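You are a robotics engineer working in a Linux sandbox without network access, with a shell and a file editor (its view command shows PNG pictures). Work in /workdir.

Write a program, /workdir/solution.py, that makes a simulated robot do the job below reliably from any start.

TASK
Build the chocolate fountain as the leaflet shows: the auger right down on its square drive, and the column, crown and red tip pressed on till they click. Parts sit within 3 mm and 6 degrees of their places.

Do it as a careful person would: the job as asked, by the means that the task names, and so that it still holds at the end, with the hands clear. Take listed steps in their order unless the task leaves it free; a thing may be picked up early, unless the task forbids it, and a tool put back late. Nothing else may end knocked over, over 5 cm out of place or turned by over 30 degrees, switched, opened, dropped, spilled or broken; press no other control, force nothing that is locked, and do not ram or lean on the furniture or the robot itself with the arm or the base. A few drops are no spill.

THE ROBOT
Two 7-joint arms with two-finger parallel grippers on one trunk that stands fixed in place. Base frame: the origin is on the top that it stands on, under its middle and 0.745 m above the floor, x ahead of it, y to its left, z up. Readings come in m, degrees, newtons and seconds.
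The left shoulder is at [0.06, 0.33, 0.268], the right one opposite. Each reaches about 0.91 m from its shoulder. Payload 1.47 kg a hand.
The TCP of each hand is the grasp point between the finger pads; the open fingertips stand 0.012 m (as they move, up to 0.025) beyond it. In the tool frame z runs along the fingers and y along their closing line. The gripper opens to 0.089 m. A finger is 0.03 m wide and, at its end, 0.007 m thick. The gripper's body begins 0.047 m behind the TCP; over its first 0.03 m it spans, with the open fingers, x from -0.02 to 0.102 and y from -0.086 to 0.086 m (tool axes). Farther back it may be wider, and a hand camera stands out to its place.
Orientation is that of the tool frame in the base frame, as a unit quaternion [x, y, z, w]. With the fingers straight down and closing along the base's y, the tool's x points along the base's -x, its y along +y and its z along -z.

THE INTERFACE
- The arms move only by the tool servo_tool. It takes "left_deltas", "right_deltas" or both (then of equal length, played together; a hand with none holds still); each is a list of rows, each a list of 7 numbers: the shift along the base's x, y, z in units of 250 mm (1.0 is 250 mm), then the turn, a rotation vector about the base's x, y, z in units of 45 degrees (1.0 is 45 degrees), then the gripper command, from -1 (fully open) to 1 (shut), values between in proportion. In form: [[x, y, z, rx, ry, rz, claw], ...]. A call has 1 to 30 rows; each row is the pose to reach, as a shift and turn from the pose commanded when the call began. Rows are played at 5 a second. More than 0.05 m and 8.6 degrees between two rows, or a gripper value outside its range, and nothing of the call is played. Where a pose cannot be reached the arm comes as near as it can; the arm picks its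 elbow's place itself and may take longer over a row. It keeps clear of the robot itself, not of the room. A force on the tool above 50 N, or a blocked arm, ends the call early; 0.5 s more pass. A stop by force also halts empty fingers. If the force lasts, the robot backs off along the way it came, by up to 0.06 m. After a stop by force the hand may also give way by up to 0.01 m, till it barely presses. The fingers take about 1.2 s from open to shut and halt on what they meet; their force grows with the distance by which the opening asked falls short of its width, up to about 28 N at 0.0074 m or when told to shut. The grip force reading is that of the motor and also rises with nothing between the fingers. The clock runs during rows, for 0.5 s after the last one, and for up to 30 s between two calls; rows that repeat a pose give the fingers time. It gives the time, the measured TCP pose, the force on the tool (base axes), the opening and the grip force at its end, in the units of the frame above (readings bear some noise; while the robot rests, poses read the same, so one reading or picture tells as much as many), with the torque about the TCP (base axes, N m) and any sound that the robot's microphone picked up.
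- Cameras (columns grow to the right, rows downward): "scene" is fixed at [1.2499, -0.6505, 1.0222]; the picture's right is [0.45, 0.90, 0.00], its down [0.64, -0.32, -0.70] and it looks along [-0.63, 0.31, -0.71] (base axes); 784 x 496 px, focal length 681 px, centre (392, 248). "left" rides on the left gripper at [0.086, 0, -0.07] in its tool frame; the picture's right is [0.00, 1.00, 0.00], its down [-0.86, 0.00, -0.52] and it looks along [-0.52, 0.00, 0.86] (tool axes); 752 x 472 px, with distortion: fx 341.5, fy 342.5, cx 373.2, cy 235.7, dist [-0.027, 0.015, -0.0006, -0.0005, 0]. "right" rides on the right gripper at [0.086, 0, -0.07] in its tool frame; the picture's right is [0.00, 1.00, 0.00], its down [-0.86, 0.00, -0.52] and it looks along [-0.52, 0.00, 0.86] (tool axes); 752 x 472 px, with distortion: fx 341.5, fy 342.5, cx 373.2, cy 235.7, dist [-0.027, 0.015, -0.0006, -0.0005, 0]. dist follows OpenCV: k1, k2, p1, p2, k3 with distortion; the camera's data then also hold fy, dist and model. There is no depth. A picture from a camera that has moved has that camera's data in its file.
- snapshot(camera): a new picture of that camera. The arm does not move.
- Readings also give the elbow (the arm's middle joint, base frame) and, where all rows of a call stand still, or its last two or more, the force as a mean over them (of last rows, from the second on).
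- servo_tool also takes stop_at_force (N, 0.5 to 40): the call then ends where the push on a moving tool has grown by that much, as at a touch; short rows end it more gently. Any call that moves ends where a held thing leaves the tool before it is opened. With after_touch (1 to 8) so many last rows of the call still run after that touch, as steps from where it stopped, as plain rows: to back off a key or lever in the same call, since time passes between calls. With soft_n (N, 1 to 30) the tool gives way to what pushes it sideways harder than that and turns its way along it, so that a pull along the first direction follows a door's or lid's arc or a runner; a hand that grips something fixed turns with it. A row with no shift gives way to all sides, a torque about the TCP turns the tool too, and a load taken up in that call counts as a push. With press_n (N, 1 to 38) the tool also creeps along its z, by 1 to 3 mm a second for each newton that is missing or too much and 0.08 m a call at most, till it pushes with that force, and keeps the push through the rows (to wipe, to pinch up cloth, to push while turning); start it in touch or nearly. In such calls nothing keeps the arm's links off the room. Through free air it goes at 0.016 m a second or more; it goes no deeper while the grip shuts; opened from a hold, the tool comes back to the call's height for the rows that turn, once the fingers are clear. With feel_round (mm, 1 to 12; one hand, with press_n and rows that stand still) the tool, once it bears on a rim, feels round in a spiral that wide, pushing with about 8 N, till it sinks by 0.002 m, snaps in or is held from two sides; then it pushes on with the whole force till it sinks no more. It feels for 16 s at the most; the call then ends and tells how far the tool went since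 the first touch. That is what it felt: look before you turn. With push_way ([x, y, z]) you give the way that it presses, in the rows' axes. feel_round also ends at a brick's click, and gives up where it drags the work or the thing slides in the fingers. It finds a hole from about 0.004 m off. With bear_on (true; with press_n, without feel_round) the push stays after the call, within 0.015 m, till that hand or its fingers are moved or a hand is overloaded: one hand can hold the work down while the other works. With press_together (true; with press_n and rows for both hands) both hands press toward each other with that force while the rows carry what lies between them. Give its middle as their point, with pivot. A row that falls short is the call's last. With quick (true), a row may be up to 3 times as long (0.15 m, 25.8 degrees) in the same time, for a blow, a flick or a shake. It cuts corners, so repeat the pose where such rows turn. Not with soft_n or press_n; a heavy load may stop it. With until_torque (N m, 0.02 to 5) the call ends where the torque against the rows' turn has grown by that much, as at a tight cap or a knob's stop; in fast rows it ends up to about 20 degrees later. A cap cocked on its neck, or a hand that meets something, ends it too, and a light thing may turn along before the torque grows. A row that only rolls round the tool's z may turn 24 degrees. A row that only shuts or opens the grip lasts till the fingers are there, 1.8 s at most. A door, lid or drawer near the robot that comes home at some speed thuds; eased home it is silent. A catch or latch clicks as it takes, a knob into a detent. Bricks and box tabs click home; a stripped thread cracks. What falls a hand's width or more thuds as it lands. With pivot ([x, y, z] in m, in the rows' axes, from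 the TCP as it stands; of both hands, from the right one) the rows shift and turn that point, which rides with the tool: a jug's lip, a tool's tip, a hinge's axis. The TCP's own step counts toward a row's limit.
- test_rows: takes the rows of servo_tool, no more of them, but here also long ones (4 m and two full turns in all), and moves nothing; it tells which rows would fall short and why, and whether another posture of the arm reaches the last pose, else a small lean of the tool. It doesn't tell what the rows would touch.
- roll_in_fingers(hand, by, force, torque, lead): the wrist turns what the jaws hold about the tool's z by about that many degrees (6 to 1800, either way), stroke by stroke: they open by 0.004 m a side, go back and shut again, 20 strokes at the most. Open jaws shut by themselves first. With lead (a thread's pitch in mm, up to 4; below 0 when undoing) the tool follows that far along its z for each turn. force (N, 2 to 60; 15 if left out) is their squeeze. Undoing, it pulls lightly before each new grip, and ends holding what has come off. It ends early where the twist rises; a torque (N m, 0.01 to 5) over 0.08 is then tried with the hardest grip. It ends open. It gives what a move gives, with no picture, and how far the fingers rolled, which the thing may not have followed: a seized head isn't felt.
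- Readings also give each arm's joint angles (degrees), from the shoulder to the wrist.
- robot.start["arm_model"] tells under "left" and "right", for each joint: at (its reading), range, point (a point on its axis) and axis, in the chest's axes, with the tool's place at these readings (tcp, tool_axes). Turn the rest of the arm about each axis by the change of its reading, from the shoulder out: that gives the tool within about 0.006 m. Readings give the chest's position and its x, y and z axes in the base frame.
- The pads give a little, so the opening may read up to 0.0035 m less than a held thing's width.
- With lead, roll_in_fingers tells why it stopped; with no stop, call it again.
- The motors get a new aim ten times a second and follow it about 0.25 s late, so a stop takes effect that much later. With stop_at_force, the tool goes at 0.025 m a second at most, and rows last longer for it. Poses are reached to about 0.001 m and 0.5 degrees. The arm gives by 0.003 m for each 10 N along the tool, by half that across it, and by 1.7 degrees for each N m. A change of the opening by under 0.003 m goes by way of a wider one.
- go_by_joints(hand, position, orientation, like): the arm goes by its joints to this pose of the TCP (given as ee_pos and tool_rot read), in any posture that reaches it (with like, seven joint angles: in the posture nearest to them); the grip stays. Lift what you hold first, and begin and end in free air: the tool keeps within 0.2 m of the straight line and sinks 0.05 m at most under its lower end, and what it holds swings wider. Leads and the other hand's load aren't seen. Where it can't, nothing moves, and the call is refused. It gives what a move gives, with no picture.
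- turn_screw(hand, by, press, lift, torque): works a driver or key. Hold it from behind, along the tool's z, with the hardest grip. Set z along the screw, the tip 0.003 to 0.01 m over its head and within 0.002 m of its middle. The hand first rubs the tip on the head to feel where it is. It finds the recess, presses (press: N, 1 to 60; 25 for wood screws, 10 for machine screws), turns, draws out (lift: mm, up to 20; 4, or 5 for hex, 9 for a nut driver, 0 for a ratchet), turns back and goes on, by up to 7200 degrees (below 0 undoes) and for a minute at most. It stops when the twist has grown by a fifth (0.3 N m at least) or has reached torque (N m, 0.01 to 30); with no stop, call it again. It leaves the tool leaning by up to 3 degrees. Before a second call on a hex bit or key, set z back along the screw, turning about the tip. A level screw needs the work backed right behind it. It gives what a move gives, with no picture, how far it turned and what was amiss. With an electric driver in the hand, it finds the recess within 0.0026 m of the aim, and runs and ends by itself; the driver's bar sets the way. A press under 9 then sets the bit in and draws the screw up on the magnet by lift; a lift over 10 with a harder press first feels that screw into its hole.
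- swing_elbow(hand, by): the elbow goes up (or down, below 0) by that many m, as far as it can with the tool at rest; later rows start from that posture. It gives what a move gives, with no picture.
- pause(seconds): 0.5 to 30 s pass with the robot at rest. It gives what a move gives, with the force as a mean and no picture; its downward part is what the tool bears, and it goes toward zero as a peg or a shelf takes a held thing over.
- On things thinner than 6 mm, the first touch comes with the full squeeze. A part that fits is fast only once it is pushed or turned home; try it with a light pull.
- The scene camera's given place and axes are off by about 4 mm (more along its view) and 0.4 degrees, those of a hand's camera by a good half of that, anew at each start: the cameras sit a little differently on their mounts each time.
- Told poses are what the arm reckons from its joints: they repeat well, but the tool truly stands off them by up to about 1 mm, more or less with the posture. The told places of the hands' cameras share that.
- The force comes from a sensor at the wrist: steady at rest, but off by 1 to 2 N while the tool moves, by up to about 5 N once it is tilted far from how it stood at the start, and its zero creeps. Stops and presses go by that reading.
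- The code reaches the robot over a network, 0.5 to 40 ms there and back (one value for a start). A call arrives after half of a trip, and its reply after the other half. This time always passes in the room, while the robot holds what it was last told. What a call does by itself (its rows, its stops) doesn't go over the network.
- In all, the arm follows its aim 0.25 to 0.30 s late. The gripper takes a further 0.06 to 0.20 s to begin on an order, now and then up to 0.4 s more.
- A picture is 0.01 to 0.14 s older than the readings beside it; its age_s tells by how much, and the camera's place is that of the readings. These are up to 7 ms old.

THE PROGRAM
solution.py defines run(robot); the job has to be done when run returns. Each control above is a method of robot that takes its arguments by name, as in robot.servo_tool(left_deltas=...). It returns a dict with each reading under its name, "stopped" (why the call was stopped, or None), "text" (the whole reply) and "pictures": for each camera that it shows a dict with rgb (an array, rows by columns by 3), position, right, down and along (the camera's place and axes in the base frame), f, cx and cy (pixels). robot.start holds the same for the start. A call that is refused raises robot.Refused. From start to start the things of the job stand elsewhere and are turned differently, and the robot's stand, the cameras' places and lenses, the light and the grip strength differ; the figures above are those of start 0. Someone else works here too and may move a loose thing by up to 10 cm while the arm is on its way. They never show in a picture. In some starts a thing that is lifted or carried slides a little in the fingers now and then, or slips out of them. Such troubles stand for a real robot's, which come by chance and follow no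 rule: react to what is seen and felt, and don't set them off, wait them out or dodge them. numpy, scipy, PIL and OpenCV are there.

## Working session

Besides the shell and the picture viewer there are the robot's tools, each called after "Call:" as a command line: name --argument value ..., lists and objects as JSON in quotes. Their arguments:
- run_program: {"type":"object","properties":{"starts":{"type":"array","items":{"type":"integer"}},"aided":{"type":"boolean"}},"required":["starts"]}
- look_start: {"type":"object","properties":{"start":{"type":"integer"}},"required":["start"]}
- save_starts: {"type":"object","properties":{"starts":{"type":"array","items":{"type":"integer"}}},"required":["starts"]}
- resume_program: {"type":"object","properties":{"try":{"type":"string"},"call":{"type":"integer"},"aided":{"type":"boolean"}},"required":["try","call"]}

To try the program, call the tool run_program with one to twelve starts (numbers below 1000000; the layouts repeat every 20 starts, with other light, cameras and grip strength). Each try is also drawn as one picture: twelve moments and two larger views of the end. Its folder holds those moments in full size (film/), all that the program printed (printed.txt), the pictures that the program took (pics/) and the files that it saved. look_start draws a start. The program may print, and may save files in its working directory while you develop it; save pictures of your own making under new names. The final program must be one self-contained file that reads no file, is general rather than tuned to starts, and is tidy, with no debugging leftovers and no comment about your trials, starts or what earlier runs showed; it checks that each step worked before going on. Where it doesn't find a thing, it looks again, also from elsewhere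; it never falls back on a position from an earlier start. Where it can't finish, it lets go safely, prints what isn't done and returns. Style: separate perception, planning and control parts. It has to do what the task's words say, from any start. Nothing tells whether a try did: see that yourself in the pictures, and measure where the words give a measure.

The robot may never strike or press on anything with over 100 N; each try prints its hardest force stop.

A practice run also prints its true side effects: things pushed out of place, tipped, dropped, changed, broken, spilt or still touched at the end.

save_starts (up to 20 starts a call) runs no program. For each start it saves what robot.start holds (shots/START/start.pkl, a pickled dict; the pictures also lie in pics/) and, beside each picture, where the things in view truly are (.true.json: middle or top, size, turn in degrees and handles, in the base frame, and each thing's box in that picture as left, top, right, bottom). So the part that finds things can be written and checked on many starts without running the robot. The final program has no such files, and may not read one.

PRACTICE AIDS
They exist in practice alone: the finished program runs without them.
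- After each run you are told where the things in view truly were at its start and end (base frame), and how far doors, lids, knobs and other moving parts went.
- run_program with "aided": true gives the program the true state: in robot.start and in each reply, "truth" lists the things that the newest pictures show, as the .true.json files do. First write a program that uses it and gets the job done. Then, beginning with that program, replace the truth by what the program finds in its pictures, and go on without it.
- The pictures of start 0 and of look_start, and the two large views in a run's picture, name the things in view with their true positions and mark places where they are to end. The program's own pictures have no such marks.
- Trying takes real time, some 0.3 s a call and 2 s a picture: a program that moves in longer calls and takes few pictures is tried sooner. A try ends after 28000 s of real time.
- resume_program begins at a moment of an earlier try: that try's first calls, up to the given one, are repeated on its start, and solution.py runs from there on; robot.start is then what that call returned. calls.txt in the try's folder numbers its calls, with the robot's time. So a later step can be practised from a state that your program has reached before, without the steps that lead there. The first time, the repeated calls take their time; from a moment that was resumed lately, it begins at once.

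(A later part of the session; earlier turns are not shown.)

```bash
cd /workdir && cat src/d_control.py
```

```text
# ======================================================================================================
# Control
# ======================================================================================================

class Setback(Exception):
    """Something went otherwise than planned, and the table has to be looked over again."""


class Unfinished(Exception):
    """The job can't be finished."""


STIFFNESS = np.array([5000.0, 5000.0, 2000.0])


class Arm:
    """One arm: its latest readings, and its moves, which all count from the pose last read."""

    def __init__(self, robot, hand):
        self.robot, self.hand, self.claw, self.sounds = robot, hand, -1.0, []
        self.note(robot.start)

    def note(self, reply):
        at, quaternion, self.force, self.joints, self.opening = (
            np.array(reply[f'{self.hand}_{name}']) for name in ('ee_pos', 'tool_rot', 'force', 'joint angles', 'grip_width'))
        self.pose, self.stopped = Pose(at, Rotation.from_quat(quaternion).as_matrix()), reply['stopped']
        self.sounds.append(str(reply.get('heard', '')))

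    def play(self, poses, **options):
        """Goes through the poses, one to a row, and tells whether it came to the end of them."""
        while poses:
            poses = subdivide([self.pose, *poses], 0.047, 8.3)[1:]
            rows = [[*((pose.at - self.pose.at) / 0.25),
                     *(Rotation.from_matrix(pose.axes @ self.pose.axes.T).as_rotvec(degrees=True) / 45), self.claw]
                    for pose in poses[:30]]
            self.note(self.robot.servo_tool(**{f'{self.hand}_deltas': np.array(rows).tolist()}, **options))
            if self.stopped:
                return False
            poses = poses[30:]
        return True

    def move(self, pose, step=0.02):
        """Goes straight to the pose and comes to rest."""
        return self.play([*subdivide([self.pose, pose], step, 6)[1:], pose])

    def feel(self, pose, force, slow_for=0.0):
        """Goes straight toward the pose till something pushes back with this force, creeping over the last part."""
        way = pose.at - self.pose.at
        creep_from = pose.shifted(-unit(way) * min(slow_for, length(way)))
        poses = subdivide([self.pose, creep_from], 6 * MM, 4)[1:] + subdivide([creep_from, pose], 1.5 * MM, 4)[1:]
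        return self.play(poses, stop_at_force=force)

    def set_opening(self, opening):
        self.claw = float(np.clip(1 - 2 * opening / OPEN, -1, 1))
        self.play([self.pose])

    def ease_off(self, free):
        """Gives way till the force is about the one read in free air."""
        for _ in range(3):
            push = self.force - free
            if length(push) < 2:
                break
            self.move(self.pose.shifted(0.85 * push / STIFFNESS))

    def raise_elbow(self):
        """Brings the arm back toward the upright plane that the plans count on."""
        if abs(self.joints[2]) > 20:
            self.note(self.robot.swing_elbow(hand=self.hand, by=0.3))


def park_left_arm(robot):
    """Takes the left hand out of the way, keeping the turn of its wrist."""
    arm, shoulder = Arm(robot, 'left'), SHOULDER * [1, -1, 1]
    swing = heading_of(PARKED - shoulder) - heading_of(arm.pose.at - shoulder)
    arm.play([arm.pose.shifted(0.04 * UP), Pose(PARKED, turn(np.radians(swing) * UP) @ arm.pose.axes)])


class Job:
    """Builds the fountain step by step, looking and feeling before it goes on."""

    def __init__(self, robot):
        self.robot, self.arm, self.mount, self.world = robot, Arm(robot, 'right'), Mount(), World()
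        self.held = None        # the part in the fingers, in the tool's frame
        self.way_out = None     # while the hand is down at something: the pose from which it came
        self.auger_heading = 0.0

    # ---- looking ----

    def look(self):
        picture = self.robot.snapshot(camera='right')['pictures']['right']
        return View(picture, self.arm.pose, float(self.arm.opening), self.mount)

    def survey(self):
        """Looks the table over from several sides, and from further ones while a part is missing."""
        views, found = [], []
        for poses in ROUNDS_OF_LOOKS:
            views += [self.look() for pose in poses if self.travel(pose, OPEN)]
            base = find_base(views, self.mount) if views else None
            if not base or base.support < BASE.proof:
                continue
            if self.world.base is None:
                self.world = World(*find_ground(views, base))
            self.world = replace(self.world, base=settled(base))
            found += find_things(self.missing(found), views, self.world.board, [*self.world.fountain, *found])
            if set(self.missing(found)) <= {PEG}:
                break
        if self.world.base is None:
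            raise Unfinished('the bowl is nowhere to be seen')
        base, *found = calibrate([self.world.base, *found], views, self.mount)
        if self.world.done < 2 and not (self.held and self.held.shape is AUGER):
            found += [auger_in(cup, views, [base, *found]) for cup in found if cup.shape is CUP]
        self.world = replace(self.world, base=base, loose=tuple(thing for thing in found if thing.shape in HOLDS),
                             fixed=self.world.fixed or tuple(thing for thing in found if thing.shape not in HOLDS))

    def missing(self, found):
        """The shapes that should stand about on the table and aren't among these things."""
        shapes = [step.shape for step in STEPS[self.world.done:]] + [CUP, PEG]
        for thing in [*found, *([self.held] if self.held else [])]:
            if thing.shape in shapes:
                shapes.remove(thing.shape)
        return [shape for shape in shapes if shape is not AUGER]

    def sight(self, thing, spread):
        """Looks at a loose thing from near by and notes where it truly is."""
        view, rest = self.look(), self.world.without(thing)
        seen = locate(resting_belief(thing, spread), [view], rest.things)
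        if not convincing(seen, [view], rest.things):
            raise Setback(f'the {thing.shape.name} is not where it was')
        seen = settled(seen)
        self.world = rest.with_loose(seen)
        return seen

    # ---- moving ----

    def check_grip(self):
        if self.held and self.arm.opening < HOLDS[self.held.shape].width - 5 * MM:
            shape, self.held = self.held.shape, None
            self.arm.set_opening(HOLDS[shape].width + 12 * MM)
            raise Setback(f'the {shape.name} is not in the fingers')

    def travel(self, goal, opening):
        """Goes to the goal by a clear way, if there is one, and tells whether it is there."""
        if self.held:
            points = np.vstack([hand_points(HOLDS[self.held.shape].width, 0.02), skin_points(self.held)])
        else:
            points = hand_points(round(max(opening, float(self.arm.opening)), 2), 0.02)
        poses = route(self.world, self.arm.pose, goal, self.arm.joints[6], points)
        if poses is None:
            return False
        if not self.held:
            self.arm.claw = 1 - 2 * opening / OPEN
        arrived = self.arm.play([*poses, goal])
        self.check_grip()
        if arrived:
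            self.arm.raise_elbow()
        return length(self.arm.pose.at - goal.at) < 5 * MM

    def hover(self, ways):
        """Goes to where the best of these ways begins that the hand can get to."""
        for way in ways[:8]:
            if self.travel(way.hover, way.opening):
                self.way_out = way.hover
                return way
        raise Setback('the hand finds no way there')

    def come_out(self):
        """Goes back up the way it came down; an empty hand also draws back a little."""
        if self.way_out:
            rise = max(self.way_out.at[2] - self.arm.pose.at[2], 0)
            aside = (self.way_out.at - self.arm.pose.at) * [1, 1, 0]
            self.arm.move(self.arm.pose.shifted(rise * UP + aside * (length(aside) > 0.015)))
            self.way_out = None
        self.check_grip()

    def let_go(self):
        thing, self.held = self.held.outward(self.arm.pose), None
        self.arm.set_opening(HOLDS[thing.shape].width + 12 * MM)
        return thing

    # ---- taking and setting down ----

    def take(self, thing, ways):
        """Grips a loose part and lifts it."""
        grip = self.hover(ways)
        planned = thing
        for spread in (5 * MM, 2.5 * MM):
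            thing = self.sight(thing, spread)
            if length(thing.middle - planned.middle) > 8 * MM or angle_between(thing.axis, planned.axis) > 8:
                return self.come_out()
            pose = grip.pose.turned(turn_onto(planned.axis, thing.axis), planned.middle).shifted(thing.middle - planned.middle)
            if length(pose.at - self.arm.pose.at) > 0.02:
                self.arm.move(Pose(pose.at + grip.hover.at - grip.pose.at, pose.axes))
            if length(pose.at - self.arm.pose.at) > 1 * MM and not self.arm.feel(pose, 5):
                raise Setback(f'the hand met something on its way to the {thing.shape.name}')
        self.arm.set_opening(0)
        held, self.world = thing.inward(self.arm.pose), self.world.without(thing)
        self.held = centred(held)
        self.auger_heading = attitude_angles(self.arm.pose.axes)[0]
        self.check_grip()
        if self.arm.opening > HOLDS[thing.shape].width + 5 * MM:
            self.let_go()
            raise Setback(f'the fingers closed on something wider than the {thing.shape.name}')
        self.come_out()

    def set_down(self):
        """Stands the held part on a free spot of the board."""
        way = self.hover(free_spots(self.world, self.held, self.arm.pose.at))
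        goal = self.held.outward(way.pose)
        self.held = find_in_hand(self.held, self.look(), self.world.things)
        pose = bring(self.held, goal, way.pose.axes)
        self.arm.move(Pose(pose.at + way.hover.at - way.pose.at, pose.axes))
        free = self.arm.force
        self.arm.feel(pose.shifted(-6 * MM * UP), 3, slow_for=10 * MM)
        self.check_grip()
        if self.arm.pose.at[2] > pose.at[2] + 5 * MM:
            raise Setback(f'something stands where the {goal.shape.name} was to be set down')
        self.arm.ease_off(free)
        self.let_go()
        self.world = self.world.with_loose(goal)
        self.come_out()

    # ---- building ----

    def line_up(self, height):
        """Looks at the held part and the fountain together, and brings the part over its place at this height."""
        view, world = self.look(), self.world
        self.held = find_in_hand(self.held, view, world.things)
        others = [self.held.outward(view.tool), *world.loose, *world.fixed]
        (base, *_), sureness = find_fountain(world.fountain, view, others)
        if sureness < 0.25:
            raise Setback('the fountain is not where it was')
        self.world = world = replace(world, base=replace(base, foot=np.r_[base.foot[:2], Board.HEIGHT]))
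        place = base.point(height)
        if self.held.shape is TIP:
            auger = world.seated(STEPS[1])
            nub = locate(Belief(auger, (0.5 * MM, 0.5 * MM, 1 * MM), 0.4), [view], [*world.fountain[2:], *others])
            place[:2] = nub.point(AUGER.height)[:2]
        self.arm.move(bring(self.held, Thing(self.held.shape, place), self.arm.pose.axes))
        self.check_grip()

    def height_of_held(self):
        return self.held.outward(self.arm.pose).foot[2] - self.world.base.foot[2]

    def lower(self, height, force, free, slow_for):
        """Lowers the held part to this height, giving way sideways where it is guided. Tells if it got there."""
        for _ in range(4):
            self.arm.feel(self.arm.pose.shifted((height - self.height_of_held()) * UP), force, slow_for)
            self.check_grip()
            sideways = (self.arm.force - free) * [1, 1, 0]
            guided = length(sideways) > 1.5
            if guided:
                self.arm.move(self.arm.pose.shifted(sideways / STIFFNESS))
            if self.height_of_held() < height + 1.5 * MM:
                return True
            if not guided:
                break
        return False

    def press_home(self, free, reach):
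        """Presses down till it clicks, harder if need be, and tells whether it did."""
        self.arm.sounds = []
        for force in (10, 14):
            self.arm.feel(self.arm.pose.shifted(-reach * UP), force, slow_for=reach)
            if 'snap' in ' '.join(self.arm.sounds):
                break
        self.arm.ease_off(free)
        return 'snap' in ' '.join(self.arm.sounds)

    def put_on(self, ways):
        """Puts the held part on the fountain."""
        step = STEPS[self.world.done]
        self.hover(ways)
        self.line_up(self.height_of_held())
        inside = max(step.entry - 10 * MM, step.seat + 4 * MM)
        for nudge in [(0, 0), (0, 0), (1.5, 0), (-1.5, 0), (0, 1.5), (0, -1.5), None]:
            if nudge is None:
                raise Setback(f'the {step.shape.name} does not go on')
            if nudge != (0, 0):
                self.arm.move(self.arm.pose.shifted(turn(np.radians(heading_of(-self.arm.pose.axes[:, 0])) * UP) @ [*nudge, 0] * MM))
            free, self.arm.sounds = self.arm.force, []
            if self.lower(inside, 4, free, slow_for=step.entry + 3 * MM - inside):
                break
            self.arm.move(self.arm.pose.shifted((step.entry + 14 * MM - self.height_of_held()) * UP))
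            self.check_grip()
            self.line_up(step.entry + 8 * MM)
        clicked = 'snap' in ' '.join(self.arm.sounds)
        if step.clicks:
            clicked = self.press_home(free, self.height_of_held() - step.seat + 9 * MM) or clicked
        elif step.shape is AUGER:
            self.lower(release_height(self.world, self.held), 4, free, slow_for=0)
        else:
            self.lower(step.seat + 4 * MM, 5, free, slow_for=0)
            self.arm.feel(self.arm.pose.shifted(-9 * MM * UP), 3, slow_for=9 * MM)
        self.arm.ease_off(free)
        self.check_grip()
        self.let_go()
        self.finish_step(clicked)

    def finish_step(self, clicked):
        """Sees to it that the part which has been let go on the fountain is home, and counts the step as done."""
        step, world = STEPS[self.world.done], self.world
        if step.shape is not AUGER:
            seen = locate(Belief(world.seated(step), (1 * MM, 1 * MM, 3 * MM), 0.5), [self.look()], world.things)
            if seen.support < 0.25 or abs(seen.foot[2] - world.seated(step).foot[2]) > 4 * MM:
                raise Setback(f'the {step.shape.name} does not show in its place')
        self.come_out()
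        self.world = replace(world, done=world.done + 1)
        if step.shape is AUGER:
            self.seat_auger()
        elif step.clicks and not clicked:
            self.press_from_above(step)

    def feel_top(self, step, opening):
        """Sets the fingertips on the top of this step's part; tells how much too high it is, and the free force."""
        top = step.seat + step.shape.height
        way = self.hover(touches(self.world, opening, top))
        self.arm.set_opening(opening)
        free = self.arm.force
        if self.arm.feel(way.pose.shifted(-6 * MM * UP), 3, slow_for=20 * MM):
            self.world = replace(self.world, done=self.world.done - 1)
            raise Setback(f'the {step.shape.name} is not on the fountain')
        return self.arm.pose.at[2] - way.pose.at[2], free

    def press_from_above(self, step):
        _, free = self.feel_top(step, max(2 * step.shape.top[:, 0].max() - 12 * MM, 0) * (step.shape is not TIP))
        self.press_home(free, 12 * MM)
        self.come_out()

    def seat_auger(self):
        """Feels whether the auger is down on its drive; if not, turns it by its stub till it drops."""
        for twist in (70, -70, 70, None):
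            high, _ = self.feel_top(STEPS[1], 0)
            at_top = self.arm.pose
            self.come_out()
            if high < 3 * MM:
                return
            if twist is None:
                raise Unfinished('the auger does not drop onto its drive')
            self.arm.set_opening(24 * MM)
            self.arm.feel(at_top.shifted(-8 * MM * UP), 5)
            self.arm.set_opening(0)
            twist *= np.sign(self.arm.joints[6]) or 1
            self.arm.play([self.arm.pose.turned(turn(np.radians(angle) * UP), self.arm.pose.at)
                           for angle in np.linspace(0, twist, 20)], press_n=4)
            self.arm.set_opening(24 * MM)
            self.arm.move(self.arm.pose.shifted(0.04 * UP))

    # ---- the whole ----

    def act(self):
        """Does the next thing that brings the job forward."""
        if self.held:
            quarters = self.auger_heading + np.arange(4) * 90
            ways = fittings(self.world, self.held, quarters) if self.held.shape is AUGER else []
            ways = ways or fittings(self.world, self.held)
            return self.put_on(ways) if ways else self.set_down()
        thing, ways = barred_later(self.world) if self.world.done == 0 else (None, [])
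        if not ways:
            thing, ways = next_pick(self.world)
        if not ways:
            raise Setback(f'no {STEPS[self.world.done].shape.name} is to be seen within reach')
        self.take(thing, ways)

    def build(self):
        setbacks, stale = 0, True
        for _ in range(120):
            if self.world.done == len(STEPS):
                return
            try:
                if stale:
                    self.come_out()
                    self.survey()
                stale = False
                self.act()
            except Setback as setback:
                print(f'Looking again: {setback}.')
                setbacks, stale = setbacks + 1, True
                if setbacks > 14:
                    raise Unfinished(setback)
        raise Unfinished('it takes too many moves')

    def withdraw(self):
        """Sets down whatever is still held and takes the hand clear."""
        for _ in range(3):
            try:
                self.come_out()
                if self.held:
                    self.set_down()
                self.travel(HOME, OPEN)
                return
            except Setback as setback:
                print(f'While withdrawing: {setback}.')


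def run(robot):
    park_left_arm(robot)
    job = Job(robot)
    try:
        job.build()
    except (Unfinished, robot.Refused) as reason:
        left = ', '.join(step.shape.name for step in STEPS[job.world.done:])
        print(f'Not finished: {reason}. Still to be put on: {left or "nothing"}.')
    else:
        print('The fountain is built.')
    job.withdraw()
```

```bash
cd /workdir && cat src/c_planning.py
```

```text
# ======================================================================================================
# Planning
# ======================================================================================================

@dataclass(frozen=True)
class Hold:
    """How a kind of part is gripped.

    width: between the fingers; gap: what they open beyond that; height: of the pads' lowest corner over the foot;
    pitches: leans of the hand with which the part can be put on the fountain, the best first.
    """
    width: float
    gap: float
    height: float
    pitches: tuple


RING_PITCHES = (42, 45)
HOLDS = {COLUMN: Hold(30 * MM, 20 * MM, 138 * MM, (10, 0, 22, 34)),
         AUGER: Hold(12 * MM, 26 * MM, 149 * MM, (10, 0, 20, 30)),
         SPACER: Hold(42 * MM, 20 * MM, 4 * MM, RING_PITCHES),
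         LARGE_TIER: Hold(42 * MM, 20 * MM, 16 * MM, RING_PITCHES),
         MEDIUM_TIER: Hold(42 * MM, 20 * MM, 16 * MM, RING_PITCHES),
         SMALL_TIER: Hold(42 * MM, 20 * MM, 16 * MM, RING_PITCHES),
         CROWN: Hold(56 * MM, 20 * MM, 6 * MM, (0, 15, -15, 30)),
         TIP: Hold(18 * MM, 20 * MM, 5 * MM, (0, 15, -15, 30))}
ANY_PITCH = (0, 15, -15, 30, -30, 42, -42, 52, -52, 62)


@dataclass(frozen=True)
class Step:
    """A step of the leaflet: the part, and how high above the bowl's foot its own foot sits and first meets."""
    shape: Shape
    seat: float
    entry: float
    clicks: bool = False


STEPS = [Step(COLUMN, 54 * MM, 74 * MM, clicks=True), Step(AUGER, 54 * MM, 216 * MM),
         Step(SPACER, 74 * MM, 216 * MM), Step(LARGE_TIER, 92 * MM, 216 * MM),
         Step(SPACER, 118 * MM, 216 * MM), Step(MEDIUM_TIER, 136 * MM, 216 * MM),
         Step(SPACER, 162 * MM, 216 * MM), Step(SMALL_TIER, 180 * MM, 216 * MM),
         Step(CROWN, 208 * MM, 216 * MM, clicks=True), Step(TIP, 222 * MM, 232 * MM, clicks=True)]

SHOULDER = np.array([0.06, -0.33, 0.268])
HOME = Pose(np.array([0.33, -0.36, 0.38]), attitude(100, 0))
TURNING_PLACES = [(0.36, -0.36), (0.36, -0.15), (0.62, -0.40)]
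PARKED = np.array([0.27, 0.26, 0.42])
POSTS = [(SHOULDER[:2], 0.075, 0.2), ((0.05, 0.0), 0.06, 0.9), (PARKED[:2], 0.14, 0.9)]


def posture(poses):
    """For each pose: the joint angles, elbow and wrist of the arm with its elbow up, and how much reach is left."""
    upper, fore, upper_bend, fore_bend = 0.2977, 0.3512, 10.16, 12.75
    at, axes = np.array([pose.at for pose in poses]), np.array([pose.axes for pose in poses])
    x, z = axes[..., 0], axes[..., 2]
    forearm = unit((at - SHOULDER) * [1, 1, 0])
    for _ in range(8):
        offset = unit(forearm - z * (forearm * z).sum(1, keepdims=True))
        wrist = at - 0.247 * z - 0.076 * offset
        line = wrist - SHOULDER
        out, span = unit(line * [1, 1, 0]), np.linalg.norm(line, axis=1)
        slope = np.arcsin(line[:, 2] / span)
        at_shoulder, at_wrist = (np.arccos(np.clip((a * a + span ** 2 - b * b) / (2 * a * span), -1, 1))
                                 for a, b in ((upper, fore), (fore, upper)))
        fore_slope = slope - at_wrist - np.radians(fore_bend)
        forearm = out * np.cos(fore_slope)[:, None] + UP * np.sin(fore_slope)[:, None]
    elbow = SHOULDER + upper * (out * np.cos(slope + at_shoulder)[:, None] + UP * np.sin(slope + at_shoulder)[:, None])

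    def signed(a, b, about):
        return np.degrees(np.arctan2((np.cross(a, b) * about).sum(1), (a * b).sum(1)))

    lift = 90 - np.degrees(slope + at_shoulder) - upper_bend
    joints = np.c_[heading_of(out), lift, 0 * lift, 90 - lift - np.degrees(fore_slope),
                   signed(np.cross(UP, out), np.cross(forearm, z), forearm),
                   np.degrees(np.arccos((forearm * z).sum(1).clip(-1, 1))), signed(offset, x, z)]
    return joints, elbow, wrist, np.minimum(0.643 - span, np.linalg.norm(line[:, :2], axis=1) - 0.10)


def ease(joints, reach):
    """How far postures are from the arm's limits, in degrees (3 mm of reach count as one)."""
    low, high = np.array([-150, -105, -1, 0, -150, 14, -162]), np.array([120, 105, 1, 175, 150, 160, 162])
    return np.minimum(np.delete(np.minimum(joints - low, high - joints), 2, 1).min(1), reach / (3 * MM))


def along_outline(corners, spacing):
    """Points round a closed outline."""
    corners = np.array(corners, float)
    return np.vstack([np.linspace(a, b, int(length(b - a) / spacing) + 1, endpoint=False)
                      for a, b in zip(corners, np.roll(corners, -1, 0))])


@lru_cache(maxsize=None)
def hand_points(opening, spacing):
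    """Points on the fingers, the gripper's body and the camera, in the tool's frame."""
    bodies = [(corners[::2], corners[1] - corners[0]) for corners in finger_links(opening)]
    for outline, half in (([(-20, -47), (20, -47), (32, -80), (35, -125), (-35, -125), (-32, -80)], 50),
                          ([(-32, -80), (-56, -80), (-56, -117), (-32, -117)], 18),
                          ([(76, -76), (96, -64), (106, -83), (86, -95), (35, -120), (35, -100)], 45)):
        bodies.append(([(x * MM, -half * MM, z * MM) for x, z in outline], np.array([0, 2 * half * MM, 0])))
    return np.vstack([along_outline(outline, spacing) + share * depth for outline, depth in bodies
                      for share in np.linspace(0, 1, int(length(depth) / spacing) + 2)])


def skin_points(thing, spacing=12 * MM):
    """Points on a thing's outside."""
    angles, axes = np.linspace(0, 2 * np.pi, 16, endpoint=False), np.array([*across(thing.axis), thing.axis])
    return thing.foot + np.array([(r * np.cos(a), r * np.sin(a), z) for a in angles
                                  for r, z in along_outline(thing.shape.section, spacing)]) @ axes


FAR = 0.10


@lru_cache(maxsize=None)
def distance_table(shape):
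    """Distances from the shape by radius and height, in steps of half a millimetre. The auger's flight counts."""
    section = np.array([(0, 0), (11.5, 0), (11.5, 147), (6, 147), (6, 178), (0, 178)]) * MM if shape is AUGER \
        else shape.section
    solid = np.zeros(np.int32((section.max(0) + [FAR, 2 * FAR]) * 2000), np.uint8)
    cv2.fillPoly(solid, [np.int32(np.round((section + [0, FAR]) * 2000))[:, ::-1]], 1)
    return cv2.distanceTransform(1 - solid, cv2.DIST_L2, 5) / 2000


def distance_from(things, points):
    """From each point to the nearest of the things, up to FAR."""
    nearest, box = np.full(points.shape[:-1], FAR), (points.reshape(-1, 3).min(0), points.reshape(-1, 3).max(0))
    for thing in things:
        if length(thing.middle - thing.middle.clip(*box)) < np.hypot(thing.shape.radius, thing.shape.height / 2) + FAR:
            table, local = distance_table(thing.shape), points - thing.foot
            z = local @ thing.axis
            r = np.sqrt(np.maximum(np.einsum('...i,...i', local, local) - z ** 2, 0))
            nearest = np.minimum(nearest, table[np.minimum(r * 2000 + 0.5, table.shape[0] - 1).astype(int),
                                                np.clip((z + FAR) * 2000 + 0.5, 0, table.shape[1] - 1).astype(int)])
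    return nearest


@dataclass(frozen=True)
class World:
    """What is known of the table: the bowl, how many steps are done, and what else stands about."""
    board: Board = Board((0, 0), 0, (0, 0))
    leaflet: Leaflet = Leaflet((9, 9), 0)
    base: Thing = None
    done: int = 0
    loose: tuple = ()
    fixed: tuple = ()

    def seated(self, step):
        return Thing(step.shape, self.base.point(step.seat), self.base.axis)

    @cached_property
    def fountain(self):
        return [self.base, *map(self.seated, STEPS[:self.done])] if self.base else []

    @property
    def things(self):
        return [*self.fountain, *self.loose, *self.fixed]

    def without(self, thing):
        return replace(self, loose=tuple(other for other in self.loose if other is not thing))

    def with_loose(self, thing):
        return replace(self, loose=(*self.loose, thing))

    def above_ground(self, points):
        beyond, over = self.board.beyond(points)[0], points[..., 2] - Board.HEIGHT
        return np.minimum(np.where(beyond > 0, np.hypot(beyond, np.maximum(over, 0)), over), points[..., 2])

    def distance(self, points, things):
        """From each point to the nearest of these things, the leaflet and the robot's own parts, up to FAR."""
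        nearest = self.leaflet.beyond(points)
        for centre, radius, height in POSTS:
            beside = np.linalg.norm(points[..., :2] - centre, axis=-1) - radius
            nearest = np.minimum(nearest, np.maximum(beside, points[..., 2] - height))
        return np.minimum(nearest, distance_from(things, points))

    def arm_room(self, poses, roll=None):
        """For each pose: the ease of the arm's posture, and the arm's least distance from all things.

        Given the last joint's present angle, the poses count as a way that the arm goes in one piece.
        """
        joints, elbow, wrist, reach = posture(poses)
        if roll is not None:
            joints[:, 6] = np.unwrap(np.r_[roll, joints[:, 6]], period=360)[1:]
        neck, top = (np.array([pose.at - back * pose.axes[:, 2] for pose in poses]) for back in (0.15, 0.26))
        centres = np.concatenate([np.linspace(a, b, n, axis=1) for a, b, n in
                                  ((neck, top, 5), (top, wrist, 3), (wrist, elbow, 12))], 1)
        radii = np.r_[np.full(5, 0.045), np.full(3, 0.055), np.linspace(0.06, 0.07, 12)]
        room = np.minimum(self.distance(centres, self.things), self.above_ground(centres)) - radii
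        return ease(joints, reach), room.min(1)


def carried(points, poses):
    return np.array([pose.outward(points) for pose in poses])


def subdivide(poses, step, angle):
    """The poses, with more put between them so that no step or turn is greater than this."""
    fine = [poses[0]]
    for a, b in zip(poses, poses[1:]):
        swing = Rotation.from_matrix(b.axes @ a.axes.T).as_rotvec()
        count = int(max(length(b.at - a.at) / step, np.degrees(length(swing)) / angle) - 1e-6) + 1
        fine += [Pose(a.at + (b.at - a.at) * k / count, turn(swing * k / count) @ a.axes) for k in range(1, count + 1)]
    return fine


@dataclass(frozen=True)
class Approach:
    """A pose at a thing, the pose from which the hand goes straight there, and the fingers' opening.

    slack: the least room to spare on that way, below 0 where it won't do; merit: from 0 to 2, where there is plenty.
    """
    pose: Pose
    hover: Pose
    opening: float
    slack: float
    merit: float


def approach(world, pose, hover, opening, close_by):
    """Judges the way from hover to pose, on which the hand may pass the things close_by narrowly."""
    poses = subdivide([hover, pose], 0.02, 8)
    comfort, room = (values.min() for values in world.arm_room(poses))
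    points = carried(hand_points(round(opening, 3), 9 * MM), poses)
    clear = world.distance(points, [thing for thing in world.things if thing not in close_by]).min()
    narrow = min(distance_from(close_by, points).min(), world.above_ground(points).min())
    slack = min(comfort * 2 * MM, room - 8 * MM, clear - 3.5 * MM, 2 * (narrow - 1.4 * MM))
    merit = min(clear / 0.02, 1) + 0.6 * min(comfort / 25, 1) + 0.4 * min(room / 0.025, 1)
    return Approach(pose, hover, opening, slack, merit)


def best_first(ways):
    return sorted((way for way in ways if way.slack >= 0), key=lambda way: -way.merit)


def grip_pose(thing, heading, pitch, roll=0.0, higher=0.0, shorter=0.0):
    """The tool's pose for gripping the thing; the angles count as if the thing stood upright."""
    hold, axes, side = HOLDS[thing.shape], attitude(heading, pitch, roll), 1 if pitch >= 0 else -1
    back = 15 * MM * max(1 - abs(pitch) / 50, 0.16) + shorter
    corner = UP * (hold.height + higher) - side * level(heading) * back
    upright = Pose(thing.foot + corner - axes @ [side * 15 * MM, 0, fingertip(hold.width)], axes)
    return upright.turned(turn_onto(UP, thing.axis), thing.foot)


HEADINGS = np.arange(0, 360, 15)


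def grips(world, thing, pitches):
    """The ways to grip a loose thing with these pitches, from above or along the fingers, the best first."""
    hold, found = HOLDS[thing.shape], []
    for rank, pitch in enumerate(pitches):
        poses = [grip_pose(thing, heading, pitch) for heading in HEADINGS]
        for pose, comfort, room in zip(poses, *world.arm_room(poses)):
            for cost, gap, way in ((0, hold.gap, UP), (0.2, hold.gap / 2, UP), (0.3, hold.gap / 2, -pose.axes[:, 2])):
                if comfort < 0 or room < 0:
                    break
                grip = approach(world, pose, pose.shifted(0.06 * way), hold.width + gap, [thing])
                found.append(replace(grip, merit=grip.merit - cost - 0.08 * rank))
                if grip.slack > 6 * MM:
                    break
        found = best_first(found)
        if found and found[0].merit > 1.7:
            break
    return found


def squeezed_grips(world, thing):
    """The roomiest grips, be they shallow or slanted, for a thing that is hemmed in."""
    def grip(values):
        pose, hold = grip_pose(thing, *values), HOLDS[thing.shape]
        return approach(world, pose, pose.shifted(0.06 * UP), hold.width + hold.gap / 2, [thing])

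    bounds = ([(0, 360), pitches, (-8, 8), (0, 6 * MM), (0, 5 * MM)] for pitches in ((0, 62), (-62, -1)))
    return best_first(grip(differential_evolution(lambda values: -grip(values).slack, bound, maxiter=30, popsize=8,
                                                  tol=0, seed=0, polish=False).x) for bound in bounds)


def any_grips(world, thing):
    return grips(world, thing, ANY_PITCH) or squeezed_grips(world, thing)


def pitch_of(held):
    """The hand's pitch at which the held thing stands upright."""
    return np.degrees(np.arctan2(-held.axis[0], -held.axis[2]))


def bring(held, goal, axes):
    """The tool's pose, as near these axes as may be, that brings a held thing (in the tool's frame) to the goal."""
    axes = turn_onto(axes @ held.axis, goal.axis) @ axes
    return Pose(goal.foot - axes @ held.foot, axes)


def placings(world, held, goal, rise, headings=HEADINGS, close_by=()):
    """The ways to lower a held thing to the goal from this much higher and to let go there, the best first."""
    poses = [bring(held, goal, attitude(heading, pitch_of(held))) for heading in headings]
    return best_first(approach(world, pose, pose.shifted(rise * UP), HOLDS[held.shape].width + 12 * MM, close_by)
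                      for pose, comfort in zip(poses, world.arm_room(poses)[0]) if comfort >= 0)


def release_height(world, held):
    """How high above the bowl's foot the held part is let go: at its seat, unless the fingers can't go so low."""
    step = STEPS[world.done]
    if step.shape is not AUGER:
        return step.seat
    pads = np.vstack(finger_links(HOLDS[AUGER].width)[:2])
    return max(step.seat, step.entry + 3 * MM - ((pads - held.foot) @ held.axis).min())


def fittings(world, held, headings=HEADINGS):
    """The ways to put the held part on the fountain, from just above all that stands there."""
    pitches = HOLDS[held.shape].pitches
    if held.shape is not STEPS[world.done].shape or not min(pitches) - 12 < pitch_of(held) < max(pitches) + 12:
        return []
    top = max(thing.foot[2] + thing.shape.height for thing in world.fountain)
    goal = Thing(held.shape, world.base.point(release_height(world, held)), world.base.axis)
    return placings(world, held, goal, top + 14 * MM - goal.foot[2], headings, world.fountain[1:])


def touches(world, opening, height):
    """The ways to bring upright fingertips down to this height on the fountain's axis."""
    poses = [Pose(world.base.point(height + fingertip(opening)), attitude(heading, 0)) for heading in HEADINGS]
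    judged = [approach(world, pose.shifted(0.012 * UP), pose.shifted(0.03 * UP), opening, world.fountain) for pose in poses]
    return best_first(replace(way, pose=pose) for way, pose in zip(judged, poses))


def world_at(world, thing):
    """The world as it will be when this loose part's turn comes, at the latest."""
    turn_of = {step.shape: number for number, step in enumerate(STEPS)}
    later = [other for other in world.loose if turn_of[other.shape] > turn_of[thing.shape]]
    return replace(world, done=max(turn_of[thing.shape], world.done), loose=(thing, *later))


def barred_later(world):
    """A loose part that is easier to grip now than it will be with the column in the way, and its grips."""
    for thing in world.loose:
        if thing.shape not in (COLUMN, AUGER):
            later = max((grip.merit for grip in grips(world_at(world, thing), thing, ANY_PITCH)), default=0)
            options = any_grips(world, thing) if later < 1 else []
            if options and options[0].merit > later + 0.2:
                return thing, options
    return None, []


def next_pick(world):
    """The loose part for the next step and its grips. Failing good ones for putting it on, any will do to move it."""
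    shape = STEPS[world.done].shape
    parts = [thing for thing in world.loose if thing.shape is shape]
    offers = [(thing, grips(world, thing, HOLDS[shape].pitches), 0.5) for thing in parts]
    if not any(options and options[0].merit > 1 for _, options, _ in offers):
        offers += [(thing, grips(world, thing, ANY_PITCH), 0) for thing in parts]
    if not any(options for _, options, _ in offers):
        offers += [(thing, squeezed_grips(world, thing), 0) for thing in parts]
    return max((offer for offer in offers if offer[1]), key=lambda offer: offer[1][0].merit + offer[2],
               default=(None, []))[:2]


def free_spots(world, held, near):
    """Ways to stand the held part on the board where it can be gripped well when its turn comes, the best first."""
    shape, places = held.shape, ground_grid(*WORKSPACE, 0.025).reshape(-1, 3) + UP * Board.HEIGHT
    places = places[world.board.beyond(places)[0] < -shape.foot_radius - 0.012]
    gap = np.min([np.linalg.norm((places - thing.middle)[:, :2], axis=1) - thing.shape.radius
                  for thing in world.things], 0) - shape.radius
    marks = np.where(gap > 0.012, gap.clip(0, 0.05) - 0.04 * np.linalg.norm(places - near, axis=1), -np.inf)
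    found = []
    for k in peaks(marks, places, 0.03, 40):
        thing = Thing(shape, places[k])
        ways = placings(world, held, thing, 0.04)
        again = ways and grips(world_at(world, thing), thing, HOLDS[shape].pitches)
        if again:
            found += [replace(way, merit=way.merit + again[0].merit) for way in ways[:3]]
            if found[-len(ways[:3])].merit > 3.5:
                break
    return sorted(found, key=lambda way: -way.merit)


def glide(stances, step=0.02, angle=8):
    """Poses along (x, y, z, heading, pitch, roll) waypoints, no more than this step and angle apart."""
    fine = [stances[0]]
    for a, b in zip(stances, stances[1:]):
        count = int(np.ceil(max(length(b[:3] - a[:3]) / step, length(b[3:] - a[3:]) / angle) - 0.01))
        fine += list(np.linspace(a, b, count + 1)[1:])
    fine = np.array(fine)
    axes = Rotation.from_euler('ZYX', fine[:, 3:] * [1, -1, 1], degrees=True).as_matrix() @ FINGERS_DOWN
    return [Pose(stance[:3], frame) for stance, frame in zip(fine, axes)]


def passable(world, poses, roll, points):
    """Whether the arm can go along the poses with these points well clear; near the ends less room will do."""
    comfort, room = world.arm_room(poses, roll)
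    if comfort.min() < min(comfort[0], comfort[-1], 0) - 3 or comfort[-1] < -3:
        return False
    swept = carried(points, poses)
    clear = np.minimum(world.distance(swept, world.things), world.above_ground(swept)).min(1)
    gone = np.r_[0, np.cumsum(np.linalg.norm(np.diff(swept, axis=0), axis=2).max(1))]
    for margin, values in ((20 * MM, clear), (12 * MM, room)):
        near_ends = np.minimum(values[0] + 0.1 * (gone - 0.06).clip(0), values[-1] + 0.1 * (gone[-1] - gone - 0.06).clip(0))
        if (values < np.minimum(margin, near_ends - 3 * MM)).any():
            return False
    return True


def route(world, start, goal, roll, points):
    """Poses along the shortest clear way to the goal, with a rest at each corner; None if there is none."""
    a, b = (np.r_[pose.at, attitude_angles(pose.axes)] for pose in (start, goal))
    swing, low = (b[3] - a[3] + 180) % 360 - 180, max(a[2], b[2])
    options = []
    for turning in (swing, swing - np.copysign(360, swing)):
        b = np.r_[b[:3], a[3] + turning, b[4:]]
        for z in np.arange(low, max(low, 0.42) + 0.04, 0.04):
            up, down = (np.r_[end[:2], z, end[3:]] for end in (a, b))
            options += [[a, up, down, b], [a, (up + b) / 2 + np.r_[0, 0, z - b[2], 0, 0, 0] / 2, b]]
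            for place in TURNING_PLACES:
                first, second = (np.r_[place, z, end[3:]] for end in (a, b))
                options += [[a, up, (first + second) / 2, down, b], [a, up, first, second, down, b],
                            [a, first, second, b]]

    def effort(stances):
        steps = np.diff(stances, axis=0)
        return np.maximum(np.linalg.norm(steps[:, :3], axis=1) / 0.02, np.linalg.norm(steps[:, 3:], axis=1) / 7).sum()

    for stances in sorted(options, key=lambda stances: effort(stances) + 2 * len(stances)):
        if passable(world, glide(stances), roll, points):
            return [pose for p, q in zip(stances, stances[1:]) if length(p - q) > 1e-4 for pose in glide([p, q], 0.04)]
    return None


def camera_at(place, heading, pitch):
    axes = attitude(heading, pitch)
    return Pose(np.array(place) - axes @ CAMERA, axes)


ROUNDS_OF_LOOKS = [
    [camera_at((0.64, -0.13, 0.40), 180, -12), camera_at((0.70, -0.42, 0.38), 100, -8),
     camera_at((0.50, -0.43, 0.33), 90, 22), camera_at((0.26, -0.36, 0.40), 70, 0),
     camera_at((0.36, -0.12, 0.40), 100, -28)],
    [camera_at((0.36, -0.16, 0.39), 200, -20), camera_at((0.42, -0.14, 0.36), 270, -10),
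     camera_at((0.68, -0.14, 0.36), 270, -10), camera_at((0.62, -0.30, 0.38), 45, 5),
     camera_at((0.42, -0.34, 0.38), 150, -15)]]
```

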